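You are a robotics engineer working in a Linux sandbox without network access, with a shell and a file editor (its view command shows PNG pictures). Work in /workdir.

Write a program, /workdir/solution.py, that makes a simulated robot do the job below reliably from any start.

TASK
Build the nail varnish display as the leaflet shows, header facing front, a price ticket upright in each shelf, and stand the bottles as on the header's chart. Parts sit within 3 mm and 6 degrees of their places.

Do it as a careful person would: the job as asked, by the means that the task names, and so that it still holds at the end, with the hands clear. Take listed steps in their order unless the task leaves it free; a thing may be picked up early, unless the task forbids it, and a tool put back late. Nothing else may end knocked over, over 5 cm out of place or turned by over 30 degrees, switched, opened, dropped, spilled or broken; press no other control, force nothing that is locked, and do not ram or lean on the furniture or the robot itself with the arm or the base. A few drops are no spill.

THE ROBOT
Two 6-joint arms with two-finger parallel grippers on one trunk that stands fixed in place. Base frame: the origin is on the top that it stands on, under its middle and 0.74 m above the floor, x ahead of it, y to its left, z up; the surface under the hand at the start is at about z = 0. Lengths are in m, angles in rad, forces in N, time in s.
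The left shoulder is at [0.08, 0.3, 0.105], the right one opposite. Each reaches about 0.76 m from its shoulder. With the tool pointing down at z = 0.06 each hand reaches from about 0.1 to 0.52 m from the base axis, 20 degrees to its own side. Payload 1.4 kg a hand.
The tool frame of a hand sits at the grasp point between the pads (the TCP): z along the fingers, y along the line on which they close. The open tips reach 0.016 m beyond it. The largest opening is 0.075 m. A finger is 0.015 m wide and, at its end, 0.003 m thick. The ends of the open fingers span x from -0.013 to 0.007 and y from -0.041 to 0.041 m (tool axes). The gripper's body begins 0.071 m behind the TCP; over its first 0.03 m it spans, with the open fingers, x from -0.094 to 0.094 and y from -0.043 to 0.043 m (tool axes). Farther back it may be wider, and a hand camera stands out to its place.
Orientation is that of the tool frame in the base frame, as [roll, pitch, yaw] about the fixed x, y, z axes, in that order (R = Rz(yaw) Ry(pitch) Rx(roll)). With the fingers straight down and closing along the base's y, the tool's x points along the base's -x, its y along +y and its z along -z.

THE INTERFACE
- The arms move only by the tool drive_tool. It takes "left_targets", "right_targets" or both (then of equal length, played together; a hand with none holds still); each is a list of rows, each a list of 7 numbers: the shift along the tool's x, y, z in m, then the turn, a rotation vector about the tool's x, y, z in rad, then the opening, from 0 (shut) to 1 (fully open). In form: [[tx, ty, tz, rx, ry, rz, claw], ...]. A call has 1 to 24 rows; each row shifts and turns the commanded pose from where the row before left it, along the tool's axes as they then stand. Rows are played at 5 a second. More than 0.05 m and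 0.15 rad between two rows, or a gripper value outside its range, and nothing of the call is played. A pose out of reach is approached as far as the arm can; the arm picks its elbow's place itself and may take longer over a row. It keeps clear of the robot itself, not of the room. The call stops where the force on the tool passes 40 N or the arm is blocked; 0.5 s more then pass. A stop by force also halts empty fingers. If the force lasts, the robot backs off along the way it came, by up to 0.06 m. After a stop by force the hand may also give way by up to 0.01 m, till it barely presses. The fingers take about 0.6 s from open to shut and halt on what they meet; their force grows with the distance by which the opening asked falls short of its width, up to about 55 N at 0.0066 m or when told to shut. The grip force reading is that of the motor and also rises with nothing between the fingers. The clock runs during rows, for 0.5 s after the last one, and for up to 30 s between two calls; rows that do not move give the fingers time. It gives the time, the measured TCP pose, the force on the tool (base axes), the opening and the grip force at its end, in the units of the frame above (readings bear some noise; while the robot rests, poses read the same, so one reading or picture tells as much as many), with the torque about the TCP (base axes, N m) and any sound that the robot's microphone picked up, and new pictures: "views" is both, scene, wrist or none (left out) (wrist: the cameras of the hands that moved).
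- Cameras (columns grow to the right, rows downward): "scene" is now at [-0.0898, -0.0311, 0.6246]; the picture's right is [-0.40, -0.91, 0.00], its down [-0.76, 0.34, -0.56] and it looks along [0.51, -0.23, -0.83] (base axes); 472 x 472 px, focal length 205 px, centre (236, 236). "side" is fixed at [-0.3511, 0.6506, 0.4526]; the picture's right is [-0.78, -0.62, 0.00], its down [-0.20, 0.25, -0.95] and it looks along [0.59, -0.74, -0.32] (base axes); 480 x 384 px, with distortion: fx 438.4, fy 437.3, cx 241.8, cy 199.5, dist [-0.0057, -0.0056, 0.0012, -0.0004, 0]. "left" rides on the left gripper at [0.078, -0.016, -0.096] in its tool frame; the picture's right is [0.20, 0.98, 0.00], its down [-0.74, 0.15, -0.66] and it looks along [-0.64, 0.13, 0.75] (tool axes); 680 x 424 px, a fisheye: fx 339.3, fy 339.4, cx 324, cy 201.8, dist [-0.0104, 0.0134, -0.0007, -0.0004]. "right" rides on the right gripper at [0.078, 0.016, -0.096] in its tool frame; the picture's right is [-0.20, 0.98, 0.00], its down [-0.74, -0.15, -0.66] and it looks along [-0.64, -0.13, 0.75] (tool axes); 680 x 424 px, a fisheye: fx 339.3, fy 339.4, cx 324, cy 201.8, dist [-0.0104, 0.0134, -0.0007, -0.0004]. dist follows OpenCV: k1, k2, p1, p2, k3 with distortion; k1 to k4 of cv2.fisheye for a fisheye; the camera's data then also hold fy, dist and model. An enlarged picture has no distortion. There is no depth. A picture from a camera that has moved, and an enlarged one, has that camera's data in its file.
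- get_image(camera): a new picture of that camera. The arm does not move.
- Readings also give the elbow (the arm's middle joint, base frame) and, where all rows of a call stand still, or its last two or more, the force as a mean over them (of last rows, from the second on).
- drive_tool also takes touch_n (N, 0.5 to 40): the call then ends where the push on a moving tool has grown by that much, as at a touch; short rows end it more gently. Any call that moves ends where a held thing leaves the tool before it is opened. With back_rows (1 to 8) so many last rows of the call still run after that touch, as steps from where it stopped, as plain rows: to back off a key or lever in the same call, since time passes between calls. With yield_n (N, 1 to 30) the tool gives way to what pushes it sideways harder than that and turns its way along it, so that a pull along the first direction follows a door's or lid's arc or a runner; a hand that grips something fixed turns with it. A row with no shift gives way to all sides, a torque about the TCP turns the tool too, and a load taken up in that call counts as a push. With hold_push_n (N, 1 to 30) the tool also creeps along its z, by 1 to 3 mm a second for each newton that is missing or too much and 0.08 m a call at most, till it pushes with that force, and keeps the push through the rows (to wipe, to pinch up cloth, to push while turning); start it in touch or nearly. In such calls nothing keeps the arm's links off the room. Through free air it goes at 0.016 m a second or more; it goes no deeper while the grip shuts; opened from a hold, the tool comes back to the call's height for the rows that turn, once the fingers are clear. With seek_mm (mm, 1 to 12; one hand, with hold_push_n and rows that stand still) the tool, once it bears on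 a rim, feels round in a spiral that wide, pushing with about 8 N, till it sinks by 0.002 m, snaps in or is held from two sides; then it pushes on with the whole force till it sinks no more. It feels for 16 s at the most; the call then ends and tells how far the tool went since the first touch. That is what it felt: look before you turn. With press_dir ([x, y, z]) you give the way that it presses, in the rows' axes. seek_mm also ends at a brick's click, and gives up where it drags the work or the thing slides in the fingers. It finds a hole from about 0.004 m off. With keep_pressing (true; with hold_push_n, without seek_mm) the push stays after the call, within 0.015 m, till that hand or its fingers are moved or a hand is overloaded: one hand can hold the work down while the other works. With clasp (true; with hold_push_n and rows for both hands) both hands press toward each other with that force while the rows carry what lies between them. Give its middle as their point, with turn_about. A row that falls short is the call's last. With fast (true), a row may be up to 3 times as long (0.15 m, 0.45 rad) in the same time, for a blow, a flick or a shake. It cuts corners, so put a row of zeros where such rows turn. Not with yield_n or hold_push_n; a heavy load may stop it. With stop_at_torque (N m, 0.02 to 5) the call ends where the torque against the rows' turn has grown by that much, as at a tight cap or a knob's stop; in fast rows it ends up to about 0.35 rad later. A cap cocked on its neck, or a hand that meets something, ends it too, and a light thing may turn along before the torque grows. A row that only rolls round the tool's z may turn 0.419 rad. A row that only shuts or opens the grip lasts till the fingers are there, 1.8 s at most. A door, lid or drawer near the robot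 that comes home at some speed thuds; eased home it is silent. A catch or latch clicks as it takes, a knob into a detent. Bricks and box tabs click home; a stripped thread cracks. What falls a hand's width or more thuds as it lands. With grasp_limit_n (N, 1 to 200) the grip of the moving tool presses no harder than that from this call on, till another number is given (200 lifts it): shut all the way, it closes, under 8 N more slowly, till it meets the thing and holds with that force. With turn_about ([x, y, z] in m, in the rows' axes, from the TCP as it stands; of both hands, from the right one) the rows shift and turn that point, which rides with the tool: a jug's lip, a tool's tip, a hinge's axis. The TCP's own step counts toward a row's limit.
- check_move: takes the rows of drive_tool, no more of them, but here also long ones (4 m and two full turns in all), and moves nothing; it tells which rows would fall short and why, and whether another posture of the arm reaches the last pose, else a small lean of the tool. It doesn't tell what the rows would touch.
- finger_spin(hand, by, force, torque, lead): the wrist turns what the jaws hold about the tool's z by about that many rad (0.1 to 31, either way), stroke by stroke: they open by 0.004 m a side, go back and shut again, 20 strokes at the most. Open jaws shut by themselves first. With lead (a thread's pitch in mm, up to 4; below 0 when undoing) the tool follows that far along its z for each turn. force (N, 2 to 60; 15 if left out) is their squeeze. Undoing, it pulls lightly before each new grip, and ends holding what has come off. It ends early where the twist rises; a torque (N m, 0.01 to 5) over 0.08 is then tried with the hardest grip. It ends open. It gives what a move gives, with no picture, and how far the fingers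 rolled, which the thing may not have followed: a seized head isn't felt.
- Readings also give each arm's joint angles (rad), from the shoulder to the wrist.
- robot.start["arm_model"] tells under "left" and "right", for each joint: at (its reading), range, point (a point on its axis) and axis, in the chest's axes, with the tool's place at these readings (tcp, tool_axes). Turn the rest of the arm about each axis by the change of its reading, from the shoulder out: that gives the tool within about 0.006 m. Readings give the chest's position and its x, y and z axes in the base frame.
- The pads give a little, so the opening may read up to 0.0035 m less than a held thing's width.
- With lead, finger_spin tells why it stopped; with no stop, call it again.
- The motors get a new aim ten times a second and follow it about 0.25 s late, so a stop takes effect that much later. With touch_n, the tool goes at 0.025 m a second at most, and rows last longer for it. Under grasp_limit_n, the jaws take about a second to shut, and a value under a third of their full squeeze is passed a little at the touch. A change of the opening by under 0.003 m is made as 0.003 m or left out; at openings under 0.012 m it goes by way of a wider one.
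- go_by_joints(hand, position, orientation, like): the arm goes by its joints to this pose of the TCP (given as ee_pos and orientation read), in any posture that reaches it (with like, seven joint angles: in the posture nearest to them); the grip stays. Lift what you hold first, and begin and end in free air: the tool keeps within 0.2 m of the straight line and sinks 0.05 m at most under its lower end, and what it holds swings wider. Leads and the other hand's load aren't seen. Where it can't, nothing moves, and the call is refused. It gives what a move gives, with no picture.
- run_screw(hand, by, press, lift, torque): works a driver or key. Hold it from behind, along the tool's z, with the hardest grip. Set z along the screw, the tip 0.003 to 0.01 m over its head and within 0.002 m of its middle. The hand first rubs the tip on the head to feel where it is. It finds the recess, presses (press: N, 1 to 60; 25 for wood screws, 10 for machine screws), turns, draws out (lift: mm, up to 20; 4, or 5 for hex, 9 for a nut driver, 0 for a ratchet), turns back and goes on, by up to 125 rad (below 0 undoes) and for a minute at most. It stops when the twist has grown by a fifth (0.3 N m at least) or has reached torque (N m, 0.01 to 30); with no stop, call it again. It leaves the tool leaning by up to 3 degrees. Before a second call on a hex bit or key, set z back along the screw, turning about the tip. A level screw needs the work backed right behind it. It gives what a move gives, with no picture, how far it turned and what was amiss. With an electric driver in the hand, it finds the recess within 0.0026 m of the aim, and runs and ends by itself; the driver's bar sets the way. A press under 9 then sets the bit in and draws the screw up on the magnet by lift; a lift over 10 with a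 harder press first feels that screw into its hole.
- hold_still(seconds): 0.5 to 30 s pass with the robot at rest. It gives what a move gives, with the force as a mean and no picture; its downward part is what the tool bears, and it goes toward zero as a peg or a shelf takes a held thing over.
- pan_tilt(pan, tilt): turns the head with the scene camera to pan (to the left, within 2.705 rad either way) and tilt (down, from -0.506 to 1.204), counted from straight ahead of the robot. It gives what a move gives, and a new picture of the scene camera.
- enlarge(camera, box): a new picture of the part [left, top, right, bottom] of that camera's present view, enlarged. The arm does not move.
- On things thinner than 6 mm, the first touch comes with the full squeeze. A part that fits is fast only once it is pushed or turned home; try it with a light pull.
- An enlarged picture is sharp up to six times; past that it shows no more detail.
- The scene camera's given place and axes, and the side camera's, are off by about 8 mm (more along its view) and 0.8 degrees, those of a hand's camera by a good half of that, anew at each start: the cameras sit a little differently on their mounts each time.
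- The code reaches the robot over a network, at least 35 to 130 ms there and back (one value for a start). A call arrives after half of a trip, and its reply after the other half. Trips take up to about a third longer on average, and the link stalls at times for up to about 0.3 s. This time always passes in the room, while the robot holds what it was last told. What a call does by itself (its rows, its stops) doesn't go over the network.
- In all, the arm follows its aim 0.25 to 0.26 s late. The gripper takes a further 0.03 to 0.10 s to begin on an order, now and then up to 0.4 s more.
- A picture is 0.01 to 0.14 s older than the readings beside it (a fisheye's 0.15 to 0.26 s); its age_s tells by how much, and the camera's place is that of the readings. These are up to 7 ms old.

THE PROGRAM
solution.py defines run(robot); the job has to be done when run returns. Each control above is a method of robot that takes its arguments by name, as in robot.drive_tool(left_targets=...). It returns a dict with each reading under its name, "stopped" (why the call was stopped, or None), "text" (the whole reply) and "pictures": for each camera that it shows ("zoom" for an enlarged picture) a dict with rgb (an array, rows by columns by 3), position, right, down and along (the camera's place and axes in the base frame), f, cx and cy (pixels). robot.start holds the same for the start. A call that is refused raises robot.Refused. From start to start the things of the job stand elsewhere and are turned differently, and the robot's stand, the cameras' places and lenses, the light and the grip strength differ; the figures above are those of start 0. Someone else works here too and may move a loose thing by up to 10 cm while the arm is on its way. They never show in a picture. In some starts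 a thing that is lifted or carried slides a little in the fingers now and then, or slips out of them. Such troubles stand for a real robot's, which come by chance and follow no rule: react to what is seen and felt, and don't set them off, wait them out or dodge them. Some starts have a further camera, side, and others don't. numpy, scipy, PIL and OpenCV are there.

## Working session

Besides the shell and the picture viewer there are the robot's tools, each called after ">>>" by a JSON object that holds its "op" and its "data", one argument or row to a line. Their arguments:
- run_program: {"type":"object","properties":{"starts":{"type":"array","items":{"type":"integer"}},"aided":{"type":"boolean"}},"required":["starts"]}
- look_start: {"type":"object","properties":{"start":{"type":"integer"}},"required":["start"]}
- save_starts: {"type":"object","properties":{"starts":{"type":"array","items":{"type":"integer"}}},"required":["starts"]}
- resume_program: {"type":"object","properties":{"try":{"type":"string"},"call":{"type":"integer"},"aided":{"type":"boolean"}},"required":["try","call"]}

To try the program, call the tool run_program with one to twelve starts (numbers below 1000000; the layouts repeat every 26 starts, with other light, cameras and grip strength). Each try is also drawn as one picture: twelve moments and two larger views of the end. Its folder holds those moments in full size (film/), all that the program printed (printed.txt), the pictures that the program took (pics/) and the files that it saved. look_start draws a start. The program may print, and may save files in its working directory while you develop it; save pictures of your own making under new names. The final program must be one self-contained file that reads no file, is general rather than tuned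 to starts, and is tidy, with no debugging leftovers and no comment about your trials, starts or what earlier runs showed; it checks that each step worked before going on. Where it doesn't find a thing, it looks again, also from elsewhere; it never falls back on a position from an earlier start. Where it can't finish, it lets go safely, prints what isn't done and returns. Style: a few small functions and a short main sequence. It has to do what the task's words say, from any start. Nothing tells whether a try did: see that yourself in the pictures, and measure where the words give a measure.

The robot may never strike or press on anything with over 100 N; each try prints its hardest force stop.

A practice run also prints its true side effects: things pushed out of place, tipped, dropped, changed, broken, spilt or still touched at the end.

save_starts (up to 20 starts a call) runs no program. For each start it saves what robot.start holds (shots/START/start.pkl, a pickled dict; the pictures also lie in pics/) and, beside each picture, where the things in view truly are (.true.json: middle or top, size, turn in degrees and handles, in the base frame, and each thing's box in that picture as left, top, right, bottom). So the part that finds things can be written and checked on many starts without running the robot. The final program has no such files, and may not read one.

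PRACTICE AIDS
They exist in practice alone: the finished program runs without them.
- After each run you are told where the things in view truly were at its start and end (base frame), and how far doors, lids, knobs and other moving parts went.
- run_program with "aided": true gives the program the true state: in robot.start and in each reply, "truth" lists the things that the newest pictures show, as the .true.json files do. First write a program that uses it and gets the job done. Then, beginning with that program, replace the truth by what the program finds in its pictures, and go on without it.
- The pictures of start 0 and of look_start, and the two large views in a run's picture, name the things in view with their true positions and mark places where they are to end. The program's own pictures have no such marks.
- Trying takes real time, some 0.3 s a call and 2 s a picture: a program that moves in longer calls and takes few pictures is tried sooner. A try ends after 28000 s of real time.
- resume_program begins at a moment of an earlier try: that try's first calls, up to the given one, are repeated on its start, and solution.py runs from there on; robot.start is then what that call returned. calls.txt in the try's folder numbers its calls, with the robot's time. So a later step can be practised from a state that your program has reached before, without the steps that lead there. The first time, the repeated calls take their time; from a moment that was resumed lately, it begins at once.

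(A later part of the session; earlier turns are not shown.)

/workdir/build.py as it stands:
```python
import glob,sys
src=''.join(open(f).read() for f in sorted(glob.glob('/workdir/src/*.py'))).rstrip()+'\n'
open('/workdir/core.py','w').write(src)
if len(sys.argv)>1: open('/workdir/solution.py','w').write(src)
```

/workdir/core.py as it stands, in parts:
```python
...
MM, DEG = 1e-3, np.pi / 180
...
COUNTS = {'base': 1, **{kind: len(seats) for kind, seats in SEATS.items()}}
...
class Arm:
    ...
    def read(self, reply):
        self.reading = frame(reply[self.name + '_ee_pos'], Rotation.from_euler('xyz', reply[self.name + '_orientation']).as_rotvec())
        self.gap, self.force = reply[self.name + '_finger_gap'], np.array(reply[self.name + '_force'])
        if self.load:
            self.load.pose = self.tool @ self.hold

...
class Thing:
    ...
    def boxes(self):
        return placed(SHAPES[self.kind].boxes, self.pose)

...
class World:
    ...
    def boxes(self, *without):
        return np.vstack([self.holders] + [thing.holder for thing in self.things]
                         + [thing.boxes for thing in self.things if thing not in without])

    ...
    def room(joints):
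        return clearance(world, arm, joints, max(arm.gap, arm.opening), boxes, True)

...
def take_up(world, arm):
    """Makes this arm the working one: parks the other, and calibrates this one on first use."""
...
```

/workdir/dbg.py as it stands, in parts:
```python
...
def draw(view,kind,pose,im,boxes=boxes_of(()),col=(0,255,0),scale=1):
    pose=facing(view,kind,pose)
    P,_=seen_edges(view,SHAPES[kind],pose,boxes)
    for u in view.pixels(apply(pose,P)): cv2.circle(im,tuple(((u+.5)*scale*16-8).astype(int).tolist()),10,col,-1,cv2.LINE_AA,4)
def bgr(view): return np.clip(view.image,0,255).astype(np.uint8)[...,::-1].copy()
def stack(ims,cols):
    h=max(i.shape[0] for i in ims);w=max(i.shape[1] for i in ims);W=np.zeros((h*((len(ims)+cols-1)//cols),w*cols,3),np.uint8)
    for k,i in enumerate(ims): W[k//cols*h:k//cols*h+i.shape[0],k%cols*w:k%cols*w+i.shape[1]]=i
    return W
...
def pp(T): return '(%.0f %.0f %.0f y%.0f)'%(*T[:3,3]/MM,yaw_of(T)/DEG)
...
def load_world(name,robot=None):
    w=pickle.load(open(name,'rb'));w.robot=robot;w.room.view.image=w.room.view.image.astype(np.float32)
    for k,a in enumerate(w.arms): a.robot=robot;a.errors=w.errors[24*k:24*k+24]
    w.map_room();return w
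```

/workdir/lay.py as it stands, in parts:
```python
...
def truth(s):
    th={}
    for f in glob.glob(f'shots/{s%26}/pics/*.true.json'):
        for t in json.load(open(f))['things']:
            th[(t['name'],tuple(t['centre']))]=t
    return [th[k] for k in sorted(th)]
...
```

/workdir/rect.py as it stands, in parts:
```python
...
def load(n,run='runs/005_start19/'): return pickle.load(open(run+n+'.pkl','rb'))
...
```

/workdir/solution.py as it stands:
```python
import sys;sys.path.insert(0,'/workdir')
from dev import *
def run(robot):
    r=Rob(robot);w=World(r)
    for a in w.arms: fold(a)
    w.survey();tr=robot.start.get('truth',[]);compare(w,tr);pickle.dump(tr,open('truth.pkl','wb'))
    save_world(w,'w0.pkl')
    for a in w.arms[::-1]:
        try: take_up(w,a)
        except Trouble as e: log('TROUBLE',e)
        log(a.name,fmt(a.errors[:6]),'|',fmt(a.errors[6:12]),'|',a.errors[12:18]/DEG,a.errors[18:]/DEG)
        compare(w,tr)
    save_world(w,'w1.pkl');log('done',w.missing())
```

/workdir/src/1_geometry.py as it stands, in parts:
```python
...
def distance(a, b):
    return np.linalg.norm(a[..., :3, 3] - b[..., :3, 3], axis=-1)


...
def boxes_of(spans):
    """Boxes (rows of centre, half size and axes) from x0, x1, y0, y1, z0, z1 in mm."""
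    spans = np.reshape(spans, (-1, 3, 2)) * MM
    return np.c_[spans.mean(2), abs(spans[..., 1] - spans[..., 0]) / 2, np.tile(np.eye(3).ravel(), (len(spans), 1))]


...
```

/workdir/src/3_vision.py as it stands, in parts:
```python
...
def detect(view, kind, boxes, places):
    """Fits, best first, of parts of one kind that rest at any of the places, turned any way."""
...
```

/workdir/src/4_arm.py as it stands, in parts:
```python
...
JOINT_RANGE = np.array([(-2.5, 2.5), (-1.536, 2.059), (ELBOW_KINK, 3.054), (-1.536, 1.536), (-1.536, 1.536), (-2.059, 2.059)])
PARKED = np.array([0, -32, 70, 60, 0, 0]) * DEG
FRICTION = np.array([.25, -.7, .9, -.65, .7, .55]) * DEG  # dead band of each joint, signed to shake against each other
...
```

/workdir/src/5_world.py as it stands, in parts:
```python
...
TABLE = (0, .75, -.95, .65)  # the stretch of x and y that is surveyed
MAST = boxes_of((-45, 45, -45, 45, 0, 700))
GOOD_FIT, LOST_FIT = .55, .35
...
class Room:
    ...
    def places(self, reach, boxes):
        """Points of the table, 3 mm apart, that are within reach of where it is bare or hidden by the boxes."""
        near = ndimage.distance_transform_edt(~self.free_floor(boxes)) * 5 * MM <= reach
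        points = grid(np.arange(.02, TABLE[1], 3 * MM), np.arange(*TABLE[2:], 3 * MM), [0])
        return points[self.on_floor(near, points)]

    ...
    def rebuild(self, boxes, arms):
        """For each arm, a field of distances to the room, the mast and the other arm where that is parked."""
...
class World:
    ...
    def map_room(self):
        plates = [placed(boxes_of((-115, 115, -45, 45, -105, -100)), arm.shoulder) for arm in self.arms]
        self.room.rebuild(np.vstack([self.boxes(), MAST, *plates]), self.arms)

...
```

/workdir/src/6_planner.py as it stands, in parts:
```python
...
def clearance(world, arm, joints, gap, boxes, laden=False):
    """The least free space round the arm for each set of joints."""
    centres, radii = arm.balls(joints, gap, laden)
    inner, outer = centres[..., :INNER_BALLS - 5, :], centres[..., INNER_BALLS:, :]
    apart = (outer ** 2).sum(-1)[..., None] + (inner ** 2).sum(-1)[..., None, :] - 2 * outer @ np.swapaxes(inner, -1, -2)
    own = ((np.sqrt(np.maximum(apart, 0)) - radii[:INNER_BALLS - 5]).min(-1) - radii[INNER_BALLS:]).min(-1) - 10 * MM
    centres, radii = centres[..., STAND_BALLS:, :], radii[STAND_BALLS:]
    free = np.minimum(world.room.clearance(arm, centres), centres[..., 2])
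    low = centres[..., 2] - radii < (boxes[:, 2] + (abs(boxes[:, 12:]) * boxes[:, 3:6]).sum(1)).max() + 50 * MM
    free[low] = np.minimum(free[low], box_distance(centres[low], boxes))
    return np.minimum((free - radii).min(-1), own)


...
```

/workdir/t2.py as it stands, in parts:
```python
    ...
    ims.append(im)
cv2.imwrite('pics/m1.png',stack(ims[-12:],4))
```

>>> {"op": "run_program", "data": {
  "starts": [19,3,15,22],
  "aided": true
}}

```text
start 19: the program crashed; ended at 12 s after 11 calls; force stops 0; side effects: none; picture: runs/012_start19/film.png
truly, at the start (base frame, m): black display base middle [0.298, 0.041, 0.013], turned -89.0 degrees; purple stepped side middle [0.415, -0.108, 0.062], turned -97.0 degrees; purple stepped side middle [0.408, -0.164, 0.062], turned -97.0 degrees; white shelf bar middle [0.241, 0.273, 0.008], turned -78.0 degrees; white shelf bar middle [0.353, 0.37, 0.008], turned 113.0 degrees; white shelf bar middle [0.565, 0.067, 0.008], turned -175.0 degrees; pink header card middle [0.536, 0.228, 0.074], turned -67.0 degrees; yellow price ticket middle [0.375, -0.302, 0.023], turned -81.0 degrees; yellow price ticket middle [0.425, -0.294, 0.023], turned -81.0 degrees; yellow price ticket middle [0.474, -0.287, 0.023], turned -81.0 degrees; red nail varnish middle [0.173, -0.178, 0.033], turned -64.0 degrees; pink nail varnish middle [0.292, -0.228, 0.033], turned -80.0 degrees; orange nail varnish middle [0.164, -0.251, 0.033], turned -85.0 degrees; yellow nail varnish middle [0.285, -0.102, 0.033], turned -81.0 degrees; green nail varnish middle [0.168, -0.06, 0.033], turned -128.0 degrees; teal nail varnish middle [0.292, -0.283, 0.033], turned 45.0 degrees
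truly, at the end (base frame, m): black display base middle [0.298, 0.041, 0.013], turned -89.0 degrees; purple stepped side middle [0.415, -0.108, 0.062], turned -97.0 degrees; purple stepped side middle [0.408, -0.164, 0.062], turned -97.0 degrees; white shelf bar middle [0.241, 0.273, 0.008], turned -78.0 degrees; white shelf bar middle [0.353, 0.37, 0.008], turned 113.0 degrees; white shelf bar middle [0.565, 0.067, 0.008], turned -175.0 degrees; pink header card middle [0.536, 0.228, 0.074], turned -67.0 degrees; yellow price ticket middle [0.375, -0.302, 0.023], turned -81.0 degrees; yellow price ticket middle [0.425, -0.294, 0.023], turned -81.0 degrees; yellow price ticket middle [0.474, -0.287, 0.023], turned -81.0 degrees; red nail varnish middle [0.173, -0.178, 0.033], turned -64.0 degrees; pink nail varnish middle [0.292, -0.228, 0.033], turned -80.0 degrees; orange nail varnish middle [0.164, -0.251, 0.033], turned -85.0 degrees; yellow nail varnish middle [0.285, -0.102, 0.033], turned -81.0 degrees; green nail varnish middle [0.168, -0.06, 0.033], turned -128.0 degrees; teal nail varnish middle [0.292, -0.283, 0.033], turned 45.0 degrees
Traceback (most recent call last):
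  File "solution.py", line 9, in run
    try: take_up(w,a)
         ~~~~~~~^^^^^
  File "/workdir/core.py", line 1007, in take_up
    joints = viewpoint(world, arm, target, reach, visited)
  File "/workdir/core.py", line 980, in viewpoint
    joints = joints[clearance(world, arm, joints, arm.gap, boxes, True) > (30 if arm.calibrated else 70) * MM][:80]
                    ~~~~~~~~~^^^^^^^^^^^^^^^^^^^^^^^^^^^^^^^^^^^^^^^^^^
  File "/workdir/core.py", line 910, in clearance
    free[low] = np.minimum(free[low], box_distance(centres[low], boxes))
                                      ~~~~~~~~~~~~^^^^^^^^^^^^^^^^^^^^^
  File "/workdir/core.py", line 118, in box_distance
    outside = np.maximum(abs(in_box_axes(points, boxes)) - boxes[:, 3:6], 0)
                             ~~~~~~~~~~~^^^^^^^^^^^^^^^
  File "/workdir/core.py", line 111, in in_box_axes
    return local.reshape(points.shape[:-1] + (-1, 3))
           ~~~~~~~~~~~~~^^^^^^^^^^^^^^^^^^^^^^^^^^^^^
ValueError: cannot reshape array of size 0 into shape (0,newaxis,3)

start 3: the program ran to its end; ended at 11 s after 11 calls; force stops 0; side effects: none; picture: runs/012_start3/film.png
truly, at the start (base frame, m): black display base middle [0.373, 0.11, 0.013], turned -89.0 degrees; purple stepped side middle [0.423, -0.054, 0.062], turned -95.0 degrees; purple stepped side middle [0.418, -0.11, 0.062], turned -95.0 degrees; white shelf bar middle [0.188, 0.299, 0.008], turned 101.0 degrees; white shelf bar middle [0.292, 0.339, 0.008], turned -81.0 degrees; white shelf bar middle [0.384, 0.344, 0.008], turned -101.0 degrees; pink header card middle [0.524, 0.29, 0.074], turned -113.0 degrees; yellow price ticket middle [0.402, -0.248, 0.023], turned -51.0 degrees; yellow price ticket middle [0.441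, -0.217, 0.023], turned -51.0 degrees; yellow price ticket middle [0.48, -0.185, 0.023], turned -51.0 degrees; red nail varnish middle [0.194, -0.09, 0.033], turned -106.0 degrees; pink nail varnish middle [0.157, -0.028, 0.033], turned 135.0 degrees; orange nail varnish middle [0.254, -0.282, 0.033], turned -112.0 degrees; yellow nail varnish middle [0.193, 0.032, 0.033], turned -105.0 degrees; green nail varnish middle [0.265, -0.02, 0.033], turned -108.0 degrees; teal nail varnish middle [0.196, -0.154, 0.033], turned -100.0 degrees
truly, at the end (base frame, m): black display base middle [0.373, 0.11, 0.013], turned -89.0 degrees; purple stepped side middle [0.423, -0.054, 0.062], turned -95.0 degrees; purple stepped side middle [0.418, -0.11, 0.062], turned -95.0 degrees; white shelf bar middle [0.188, 0.299, 0.008], turned 101.0 degrees; white shelf bar middle [0.292, 0.339, 0.008], turned -81.0 degrees; white shelf bar middle [0.384, 0.344, 0.008], turned -101.0 degrees; pink header card middle [0.524, 0.29, 0.074], turned -113.0 degrees; yellow price ticket middle [0.402, -0.248, 0.023], turned -51.0 degrees; yellow price ticket middle [0.441, -0.217, 0.023], turned -51.0 degrees; yellow price ticket middle [0.48, -0.185, 0.023], turned -51.0 degrees; red nail varnish middle [0.194, -0.09, 0.033], turned -106.0 degrees; pink nail varnish middle [0.157, -0.028, 0.033], turned 135.0 degrees; orange nail varnish middle [0.254, -0.282, 0.033], turned -112.0 degrees; yellow nail varnish middle [0.193, 0.032, 0.033], turned -105.0 degrees; green nail varnish middle [0.265, -0.02, 0.033], turned -108.0 degrees; teal nail varnish middle [0.196, -0.154, 0.033], turned -100.0 degrees

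start 15: the program ran to its end; ended at 11 s after 12 calls; force stops 0; side effects: none; picture: runs/012_start15/film.png
truly, at the start (base frame, m): black display base middle [0.342, -0.104, 0.013], turned -81.0 degrees; purple stepped side middle [0.423, -0.283, 0.062], turned -95.0 degrees; purple stepped side middle [0.418, -0.339, 0.062], turned -95.0 degrees; white shelf bar middle [0.15, 0.14, 0.008], turned -130.0 degrees; white shelf bar middle [0.159, -0.138, 0.008], turned 63.0 degrees; white shelf bar middle [0.617, 0.089, 0.008], turned 106.0 degrees; pink header card middle [0.496, 0.129, 0.074], turned -76.0 degrees; yellow price ticket middle [0.354, -0.407, 0.023], turned -107.0 degrees; yellow price ticket middle [0.402, -0.422, 0.023], turned -107.0 degrees; yellow price ticket middle [0.449, -0.436, 0.023], turned -107.0 degrees; red nail varnish middle [0.19, -0.312, 0.033], turned -115.0 degrees; pink nail varnish middle [0.213, -0.361, 0.033], turned -76.0 degrees; orange nail varnish middle [0.159, -0.419, 0.033], turned -108.0 degrees; yellow nail varnish middle [0.296, -0.244, 0.033], turned -78.0 degrees; green nail varnish middle [0.247, -0.27, 0.033], turned -94.0 degrees; teal nail varnish middle [0.292, -0.38, 0.033], turned -94.0 degrees
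truly, at the end (base frame, m): black display base middle [0.342, -0.104, 0.013], turned -81.0 degrees; purple stepped side middle [0.423, -0.283, 0.062], turned -95.0 degrees; purple stepped side middle [0.418, -0.339, 0.062], turned -95.0 degrees; white shelf bar middle [0.15, 0.14, 0.008], turned -130.0 degrees; white shelf bar middle [0.159, -0.138, 0.008], turned 63.0 degrees; white shelf bar middle [0.617, 0.089, 0.008], turned 106.0 degrees; pink header card middle [0.496, 0.129, 0.074], turned -76.0 degrees; yellow price ticket middle [0.354, -0.407, 0.023], turned -107.0 degrees; yellow price ticket middle [0.402, -0.422, 0.023], turned -107.0 degrees; yellow price ticket middle [0.449, -0.436, 0.023], turned -107.0 degrees; red nail varnish middle [0.19, -0.312, 0.033], turned -115.0 degrees; pink nail varnish middle [0.213, -0.361, 0.033], turned -76.0 degrees; orange nail varnish middle [0.159, -0.419, 0.033], turned -108.0 degrees; yellow nail varnish middle [0.296, -0.244, 0.033], turned -78.0 degrees; green nail varnish middle [0.247, -0.27, 0.033], turned -94.0 degrees; teal nail varnish middle [0.292, -0.38, 0.033], turned -94.0 degrees

start 22: the program crashed; ended at 17 s after 13 calls; force stops 0; side effects: none; picture: runs/012_start22/film.png
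truly, at the start (base frame, m): black display base middle [0.393, -0.317, 0.013], turned -176.0 degrees; purple stepped side middle [0.434, -0.456, 0.062], turned -95.0 degrees; purple stepped side middle [0.429, -0.512, 0.062], turned -95.0 degrees; white shelf bar middle [0.113, -0.101, 0.008], turned -67.0 degrees; white shelf bar middle [0.373, -0.087, 0.008], turned -87.0 degrees; white shelf bar middle [0.58, -0.079, 0.008], turned 88.0 degrees; pink header card middle [0.512, -0.064, 0.074], turned -86.0 degrees; yellow price ticket middle [0.383, -0.636, 0.023], turned -126.0 degrees; yellow price ticket middle [0.423, -0.665, 0.023], turned -126.0 degrees; yellow price ticket middle [0.464, -0.694, 0.023], turned -126.0 degrees; red nail varnish middle [0.183, -0.57, 0.033], turned 27.0 degrees; pink nail varnish middle [0.107, -0.51, 0.033], turned -105.0 degrees; orange nail varnish middle [0.109, -0.636, 0.033], turned -54.0 degrees; yellow nail varnish middle [0.192, -0.419, 0.033], turned -112.0 degrees; green nail varnish middle [0.273, -0.443, 0.033], turned -110.0 degrees; teal nail varnish middle [0.306, -0.57, 0.033], turned 154.0 degrees
truly, at the end (base frame, m): black display base middle [0.393, -0.317, 0.013], turned -176.0 degrees; purple stepped side middle [0.434, -0.456, 0.062], turned -95.0 degrees; purple stepped side middle [0.429, -0.512, 0.062], turned -95.0 degrees; white shelf bar middle [0.113, -0.101, 0.008], turned -67.0 degrees; white shelf bar middle [0.373, -0.087, 0.008], turned -87.0 degrees; white shelf bar middle [0.58, -0.079, 0.008], turned 88.0 degrees; pink header card middle [0.512, -0.064, 0.074], turned -86.0 degrees; yellow price ticket middle [0.383, -0.636, 0.023], turned -126.0 degrees; yellow price ticket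 middle [0.423, -0.665, 0.023], turned -126.0 degrees; yellow price ticket middle [0.464, -0.694, 0.023], turned -126.0 degrees; red nail varnish middle [0.183, -0.57, 0.033], turned 27.0 degrees; pink nail varnish middle [0.107, -0.51, 0.033], turned -105.0 degrees; orange nail varnish middle [0.109, -0.636, 0.033], turned -54.0 degrees; yellow nail varnish middle [0.192, -0.419, 0.033], turned -112.0 degrees; green nail varnish middle [0.273, -0.443, 0.033], turned -110.0 degrees; teal nail varnish middle [0.306, -0.57, 0.033], turned 154.0 degrees
Traceback (most recent call last):
  File "solution.py", line 9, in run
    try: take_up(w,a)
         ~~~~~~~^^^^^
  File "/workdir/core.py", line 1007, in take_up
    joints = viewpoint(world, arm, target, reach, visited)
  File "/workdir/core.py", line 980, in viewpoint
    joints = joints[clearance(world, arm, joints, arm.gap, boxes, True) > (30 if arm.calibrated else 70) * MM][:80]
                    ~~~~~~~~~^^^^^^^^^^^^^^^^^^^^^^^^^^^^^^^^^^^^^^^^^^
  File "/workdir/core.py", line 910, in clearance
    free[low] = np.minimum(free[low], box_distance(centres[low], boxes))
                                      ~~~~~~~~~~~~^^^^^^^^^^^^^^^^^^^^^
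  File "/workdir/core.py", line 118, in box_distance
    outside = np.maximum(abs(in_box_axes(points, boxes)) - boxes[:, 3:6], 0)
                             ~~~~~~~~~~~^^^^^^^^^^^^^^^
  File "/workdir/core.py", line 111, in in_box_axes
    return local.reshape(points.shape[:-1] + (-1, 3))
           ~~~~~~~~~~~~~^^^^^^^^^^^^^^^^^^^^^^^^^^^^^
ValueError: cannot reshape array of size 0 into shape (0,newaxis,3)
```

```bash
cd /workdir; wc -l src/*; cat runs/012_*/log.txt; sed -i 's/return local.reshape(points.shape\[:-1\] + (-1, 3))/return local.reshape(points.shape[:-1] + (len(boxes), 3))/' src/1_geometry.py; python3 build.py
cat > t3.py <<'EOF'
from dbg import *
ims=[]
for f in sys.argv[1:]:
    w=load_world(f);r=w.room;im=bgr(r.view)
    for t in w.things: draw(r.view,t.kind,t.pose,im,w.boxes(t))
    im=cv2.resize(im,(800,450),interpolation=cv2.INTER_AREA)
    F=r.fields['right'];H=(F<0).cumprod(2).sum(2)[::-1,::-1]
    h=cv2.applyColorMap(np.clip(H*8,0,255).astype(np.uint8),cv2.COLORMAP_JET);h=cv2.resize(h,None,fx=2,fy=2,interpolation=0)
    b=np.repeat((r.bare*200+r.armed*55).astype(np.uint8)[::-1,::-1,None],3,2)
    ims.append(np.hstack([im,np.pad(np.vstack([h,b]),((0,70),(0,0),(0,0)))]))
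cv2.imwrite('pics/m1.png',stack(ims,1 if len(ims)<3 else 2))
EOF
python3 t3.py runs/012_*/w0.pkl
```

```text
  139 src/1_geometry.py
  143 src/2_parts.py
  206 src/3_vision.py
  165 src/4_arm.py
  242 src/5_world.py
   94 src/6_planner.py
   27 src/8_job.py
 1016 total
  31   11 c12 survey missing ['shelf']
  31   11 c12 err ba(10,10) si(17,8) si(18,8) sh(8,8) sh(10,8) sh(-459,59) he(8,12) ti(17,6) ti(17,7) ti(19,7) bo(13,6) bo(14,7) bo(14,5) bo(13,8) bo(13,7) bo(15,7)
  31   11 c12 TROUBLE the right arm could not be calibrated
  31   11 c12 right 0.0 0.0 0.0 0.0 0.0 0.0 | 0.0 0.0 0.0 0.0 0.0 0.0 | [0. 0. 0. 0. 0. 0.] [0. 0. 0. 0. 0. 0.]
  31   11 c12 err ba(10,10) si(17,8) si(18,8) sh(8,8) sh(10,8) sh(-459,59) he(8,12) ti(17,6) ti(17,7) ti(19,7) bo(13,6) bo(14,7) bo(14,5) bo(13,8) bo(13,7) bo(15,7)
  32   11 c12 TROUBLE the left arm could not be calibrated
  32   11 c12 left 0.0 0.0 0.0 0.0 0.0 0.0 | 0.0 0.0 0.0 0.0 0.0 0.0 | [0. 0. 0. 0. 0. 0.] [0. 0. 0. 0. 0. 0.]
  32   11 c12 err ba(10,10) si(17,8) si(18,8) sh(8,8) sh(10,8) sh(-459,59) he(8,12) ti(17,6) ti(17,7) ti(19,7) bo(13,6) bo(14,7) bo(14,5) bo(13,8) bo(13,7) bo(15,7)
  32   11 c12 done ['shelf']
  29   11 c11 survey missing ['side']
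  29   11 c11 err ba(-5,2) si(100,-13) si(107,43) sh(-5,2) sh(-5,1) sh(-7,2) he(-6,1) ti(-3,2) ti(-3,1) ti(-0,1) bo(-4,2) bo(-4,2) bo(-4,1) bo(-4,2) bo(-4,3) bo(-3,1)
  30   11 c11 TROUBLE the right arm could not be calibrated
  30   11 c11 right 0.0 0.0 0.0 0.0 0.0 0.0 | 0.0 0.0 0.0 0.0 0.0 0.0 | [0. 0. 0. 0. 0. 0.] [0. 0. 0. 0. 0. 0.]
  30   11 c11 err ba(-5,2) si(100,-13) si(107,43) sh(-5,2) sh(-5,1) sh(-7,2) he(-6,1) ti(-3,2) ti(-3,1) ti(-0,1) bo(-4,2) bo(-4,2) bo(-4,1) bo(-4,2) bo(-4,3) bo(-3,1)
  33   15 c13 survey missing ['shelf', 'bottle']
  33   15 c13 err ba(-1,-10) si(-12,-3) si(-12,-3) sh(-0,-8) sh(-3,-11) sh(-210,-19) he(-11,-10) ti(-13,2) ti(-15,4) ti(-15,3) bo(77,-57) bo(-5,0) bo(-6,3) bo(-5,-2) bo(-1,-76) bo(-34,51)
  24   11 c11 survey missing ['side', 'bottle']
  24   11 c11 err ba(-1,-7) si(9,-10) si(14,46) sh(1,-7) sh(1,-6) sh(1,-7) he(-0,-6) ti(0,-8) ti(-1,-7) ti(-1,-8) bo(-0,-6) bo(0,-7) bo(-1,-8) bo(17,-52) bo(0,-7) bo(-2,-7)
  25   11 c11 TROUBLE the right arm could not be calibrated
  25   11 c11 right 0.0 0.0 0.0 0.0 0.0 0.0 | 0.0 0.0 0.0 0.0 0.0 0.0 | [0. 0. 0. 0. 0. 0.] [0. 0. 0. 0. 0. 0.]
  25   11 c11 err ba(-1,-7) si(9,-10) si(14,46) sh(1,-7) sh(1,-6) sh(1,-7) he(-0,-6) ti(0,-8) ti(-1,-7) ti(-1,-8) bo(-0,-6) bo(0,-7) bo(-1,-8) bo(17,-52) bo(0,-7) bo(-2,-7)
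  27   11 c11 TROUBLE the left arm could not be calibrated
  27   11 c11 left 0.0 0.0 0.0 0.0 0.0 0.0 | 0.0 0.0 0.0 0.0 0.0 0.0 | [0. 0. 0. 0. 0. 0.] [0. 0. 0. 0. 0. 0.]
  27   11 c11 err ba(-1,-7) si(9,-10) si(14,46) sh(1,-7) sh(1,-6) sh(1,-7) he(-0,-6) ti(0,-8) ti(-1,-7) ti(-1,-8) bo(-0,-6) bo(0,-7) bo(-1,-8) bo(17,-52) bo(0,-7) bo(-2,-7)
  27   11 c11 done ['side', 'bottle']
```

View /workdir/pics/m1.png

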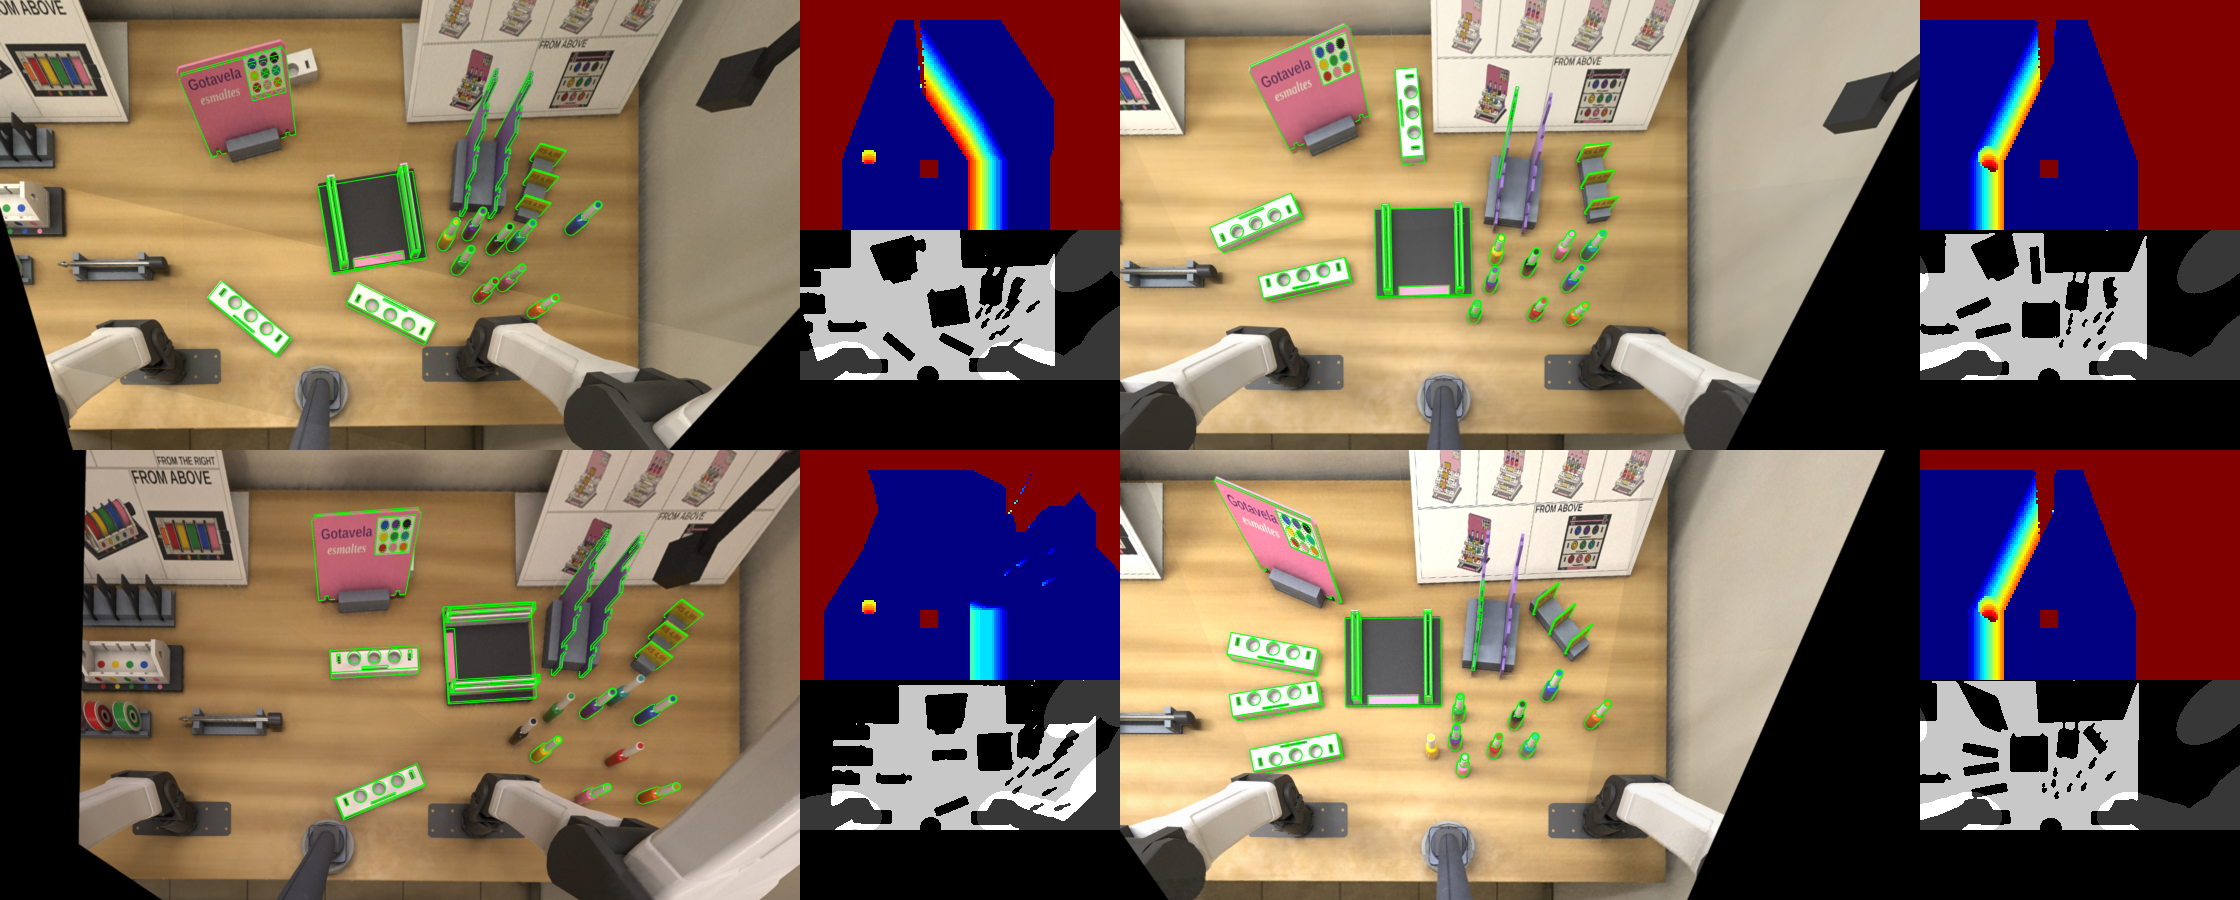

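```bash
cd /workdir; python3 - <<'EOF'
p='src/5_world.py';s=open(p).read()
s=s.replace("MAST = boxes_of((-45, 45, -45, 45, 0, 700))","MAST = boxes_of([(-45, 45, -45, 45, 0, 30), (-200, 25, -35, 35, 0, 700)])")
s=s.replace("self.room.rebuild(np.vstack([self.boxes(), MAST, *plates]), self.arms)","self.room.rebuild(np.vstack([self.boxes(), MAST[:1], *plates]), self.arms)")
open(p,'w').write(s)
EOF
python3 build.py
cat > t4.py <<'EOF'
from dbg import *
for f in sys.argv[2:]:
    w=load_world(f);v=w.room.view;th=w.things;tr=pickle.load(open(os.path.dirname(f)+'/truth.pkl','rb'))
    for kind in sys.argv[1].split(','):
        w.things=[t for t in th if t.kind!=kind and t.kind!='bottle'];t0=time.time()
        F=detect(v,kind,w.boxes(),w.room.places(.04,w.boxes()));out=[]
        for x in F:
            if all(distance(x.pose,g.pose)>.004 for g in out): out.append(x)
        print(f[9:16],kind,'%.1fs'%(time.time()-t0),' '.join('%.2f/%.2f%s'%(x.quality,x.seen,pp(x.pose)) for x in out[:COUNTS[kind]+3]))
EOF
python3 t4.py side,bottle runs/012_*/w0.pkl
```

```text
start15 side 0.7s 0.65/0.58(436 -331 7 y-94) 0.63/0.58(440 -275 7 y-94) 0.52/0.34(560 -362 6 y62) 0.51/0.36(558 -298 5 y66) 0.51/0.35(552 -357 6 y62)
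start15 bottle 0.6s 0.64/1.00(329 -284 0 y-123) 0.63/1.00(260 -263 0 y-125) 0.63/1.00(227 -354 0 y-137) 0.63/1.00(203 -306 -0 y-135) 0.63/1.00(300 -332 -0 y-129) 0.62/1.00(173 -414 -0 y-147) 0.61/1.00(340 -490 -0 y-138) 0.60/1.00(309 -236 0 y-119) 0.60/1.00(307 -373 0 y-132) 0.48/0.90(263 -34 -0 y-93) 0.46/0.79(385 -15 -0 y-90) 0.46/0.81(282 -31 0 y-92)
start19 side 0.6s 0.60/0.37(515 -121 6 y78) 0.60/0.37(524 -123 6 y78) 0.54/0.38(479 -116 6 y80) 0.53/0.38(488 -118 6 y80) 0.52/0.39(446 -113 6 y80)
start19 bottle 0.5s 0.66/1.00(288 -226 0 y-122) 0.66/1.00(160 -250 -0 y-137) 0.66/1.00(224 -89 -0 y-108) 0.65/1.00(169 -176 -0 y-126) 0.65/1.00(227 -244 0 y-129) 0.64/1.00(164 -57 -0 y-105) 0.64/1.00(281 -100 0 y-106) 0.64/1.00(256 -163 -0 y-117) 0.62/1.00(289 -282 -0 y-128) 0.46/0.82(338 -24 -0 y-94) 0.46/0.85(331 -39 0 y-97) 0.44/0.80(310 -24 -0 y-95)
start22 side 0.8s 0.62/0.59(417 -515 3 y-96) 0.56/0.58(422 -459 4 y-96) 0.56/0.35(532 -552 6 y51) 0.54/0.35(525 -546 7 y51) 0.51/0.35(513 -537 6 y51)
start22 bottle 0.6s 0.78/0.17(530 -563 -0 y-129) 0.67/0.70(102 -510 0 y-157) 0.62/1.00(103 -633 0 y-161) 0.61/1.00(272 -519 0 y-142) 0.61/0.28(539 -569 -0 y-130) 0.57/1.00(187 -421 -0 y-143) 0.57/1.00(260 -627 -0 y-149) 0.55/1.00(297 -570 0 y-143) 0.52/1.00(219 -376 -0 y-137) 0.51/1.00(175 -568 -0 y-152) 0.48/1.00(693 -510 -0 y-121) 0.47/1.00(264 -444 -0 y-138)
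start3/ side 0.6s 0.71/0.41(432 -64 5 y84) 0.71/0.48(424 -62 6 y-96) 0.70/0.41(443 -65 6 y84) 0.68/0.48(438 -64 6 y-96) 0.67/0.41(413 -61 6 y84)
start3/ bottle 0.5s 0.69/1.00(194 -161 -0 y-121) 0.69/1.00(210 -20 -0 y-95) 0.68/1.00(253 -290 -0 y-131) 0.68/1.00(252 -138 0 y-113) 0.67/1.00(194 -96 -0 y-110) 0.66/1.00(157 -35 -0 y-100) 0.66/1.00(308 -204 -0 y-118) 0.65/1.00(265 -27 -0 y-95) 0.55/1.00(585 -290 1 y-114) 0.51/0.85(416 33 -0 y-87) 0.51/0.85(397 32 -0 y-87) 0.50/0.85(387 32 -0 y-87)
```

```bash
cd /workdir; cat > t5.py <<'EOF'
from dbg import *
from types import SimpleNamespace as NS
# dry run of take_up with a fake robot (no pictures)
class Fake:
    def __init__(s,w): s.w=w;s.rows=0
    def drive_tool(s,**k):
        n=[x for x in k if 'targets' in x][0];name=n.split('_')[0];a=[a for a in s.w.arms if a.name==name][0];R=np.array(k[n]);s.rows+=len(R)
        assert np.linalg.norm(R[:,:3],axis=1).max()<.05 and np.linalg.norm(R[:,3:6],axis=1).max()<.15,(np.linalg.norm(R[:,:3],axis=1).max(),np.linalg.norm(R[:,3:6],axis=1).max())
        return {name+'_ee_pos':a.aim[:3,3],name+'_orientation':Rotation.from_matrix(a.aim[:3,:3]).as_euler('xyz'),name+'_finger_gap':a.opening,name+'_force':[0,0,0],'stopped':None}
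if __name__=='__main__':
  for f in sys.argv[1:]:
    w=load_world(f);r=Fake(w)
    for a in w.arms: a.robot=r
    def look(arm): print('   ',arm.name,(arm.joints/DEG).round(),r.rows,'%.1f'%(time.time()-t0));return None,{w.base:NS(quality=1)}
    w.look=look;t0=time.time()
    for a in w.arms[::-1]:
        try: take_up(w,a)
        except Trouble as e: print(e)
EOF
python3 t5.py runs/012_start{19,22}/w0.pkl; python3 t3.py runs/012_start{15,22}/w0.pkl
```

```text
the right arm could not be calibrated
the left arm could not be calibrated
the right arm could not be calibrated
the left arm could not be calibrated
```

View /workdir/pics/m1.png

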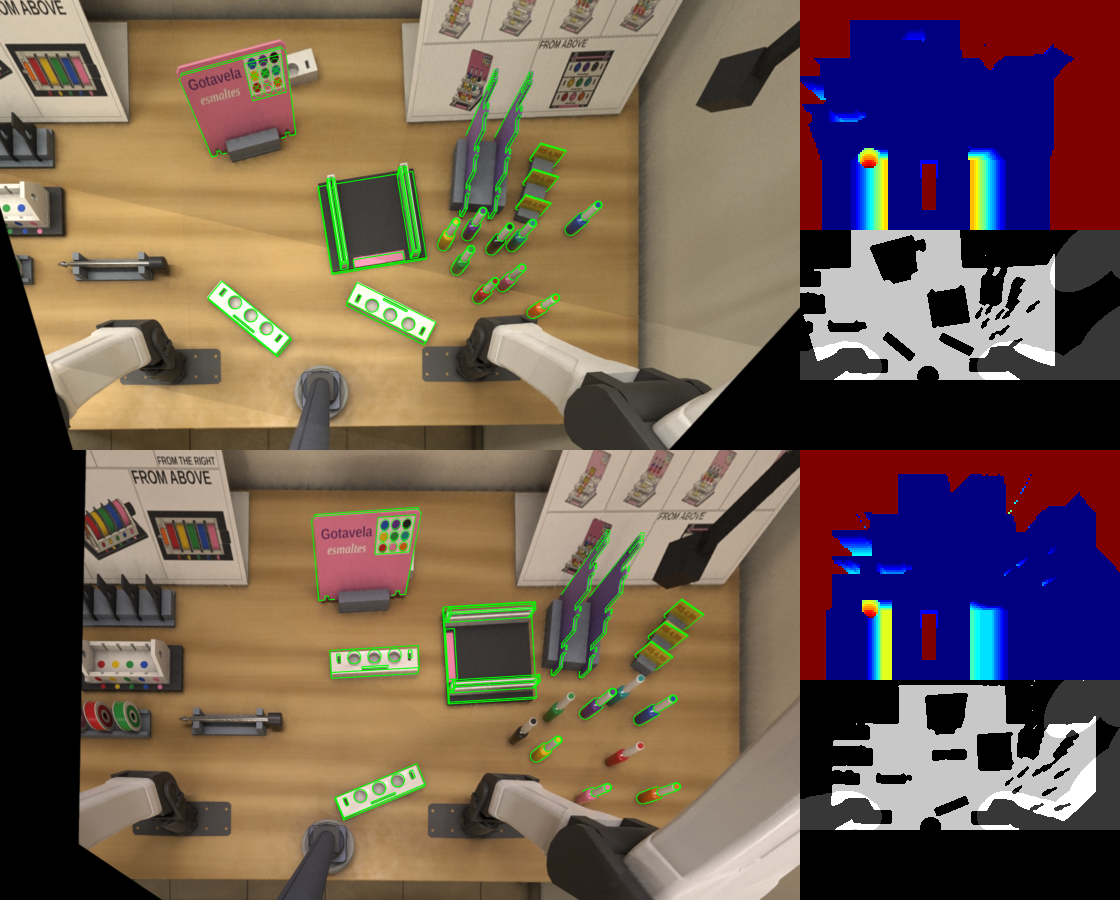

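```bash
cd /workdir; python3 - <<'EOF'
p='src/5_world.py';s=open(p).read()
s=s.replace("boxes_of((-115, 115, -45, 45, -105, -100))","boxes_of((-45, 45, -115, 115, -105, -100))")
open(p,'w').write(s)
p='src/6_planner.py';s=open(p).read()
s=s.replace("return np.minimum((free - radii).min(-1), own)","return np.minimum((free - radii).min(-1), 8 * own)")
s=s.replace(".min(-1) - 10 * MM\n",".min(-1) - 5 * MM\n")
open(p,'w').write(s)
p='src/4_arm.py';s=open(p).read()
s=s.replace("PARKED = np.array([0, -32, 70, 60, 0, 0]) * DEG","PARKED = np.array([0, -27, 70, 15, 0, 0]) * DEG")
open(p,'w').write(s)
EOF
python3 build.py; python3 t5.py runs/012_start{19,22}/w0.pkl
```

```text
Traceback (most recent call last):
  File "/workdir/t5.py", line 17, in <module>
    try: take_up(w,a)
         ~~~~~~~^^^^^
  File "/workdir/core.py", line 1004, in take_up
    travel(world, other, PARKED)
    ~~~~~~^^^^^^^^^^^^^^^^^^^^^^
  File "/workdir/core.py", line 957, in travel
    raise AssertionError('other arm not parked')
AssertionError: other arm not parked
```

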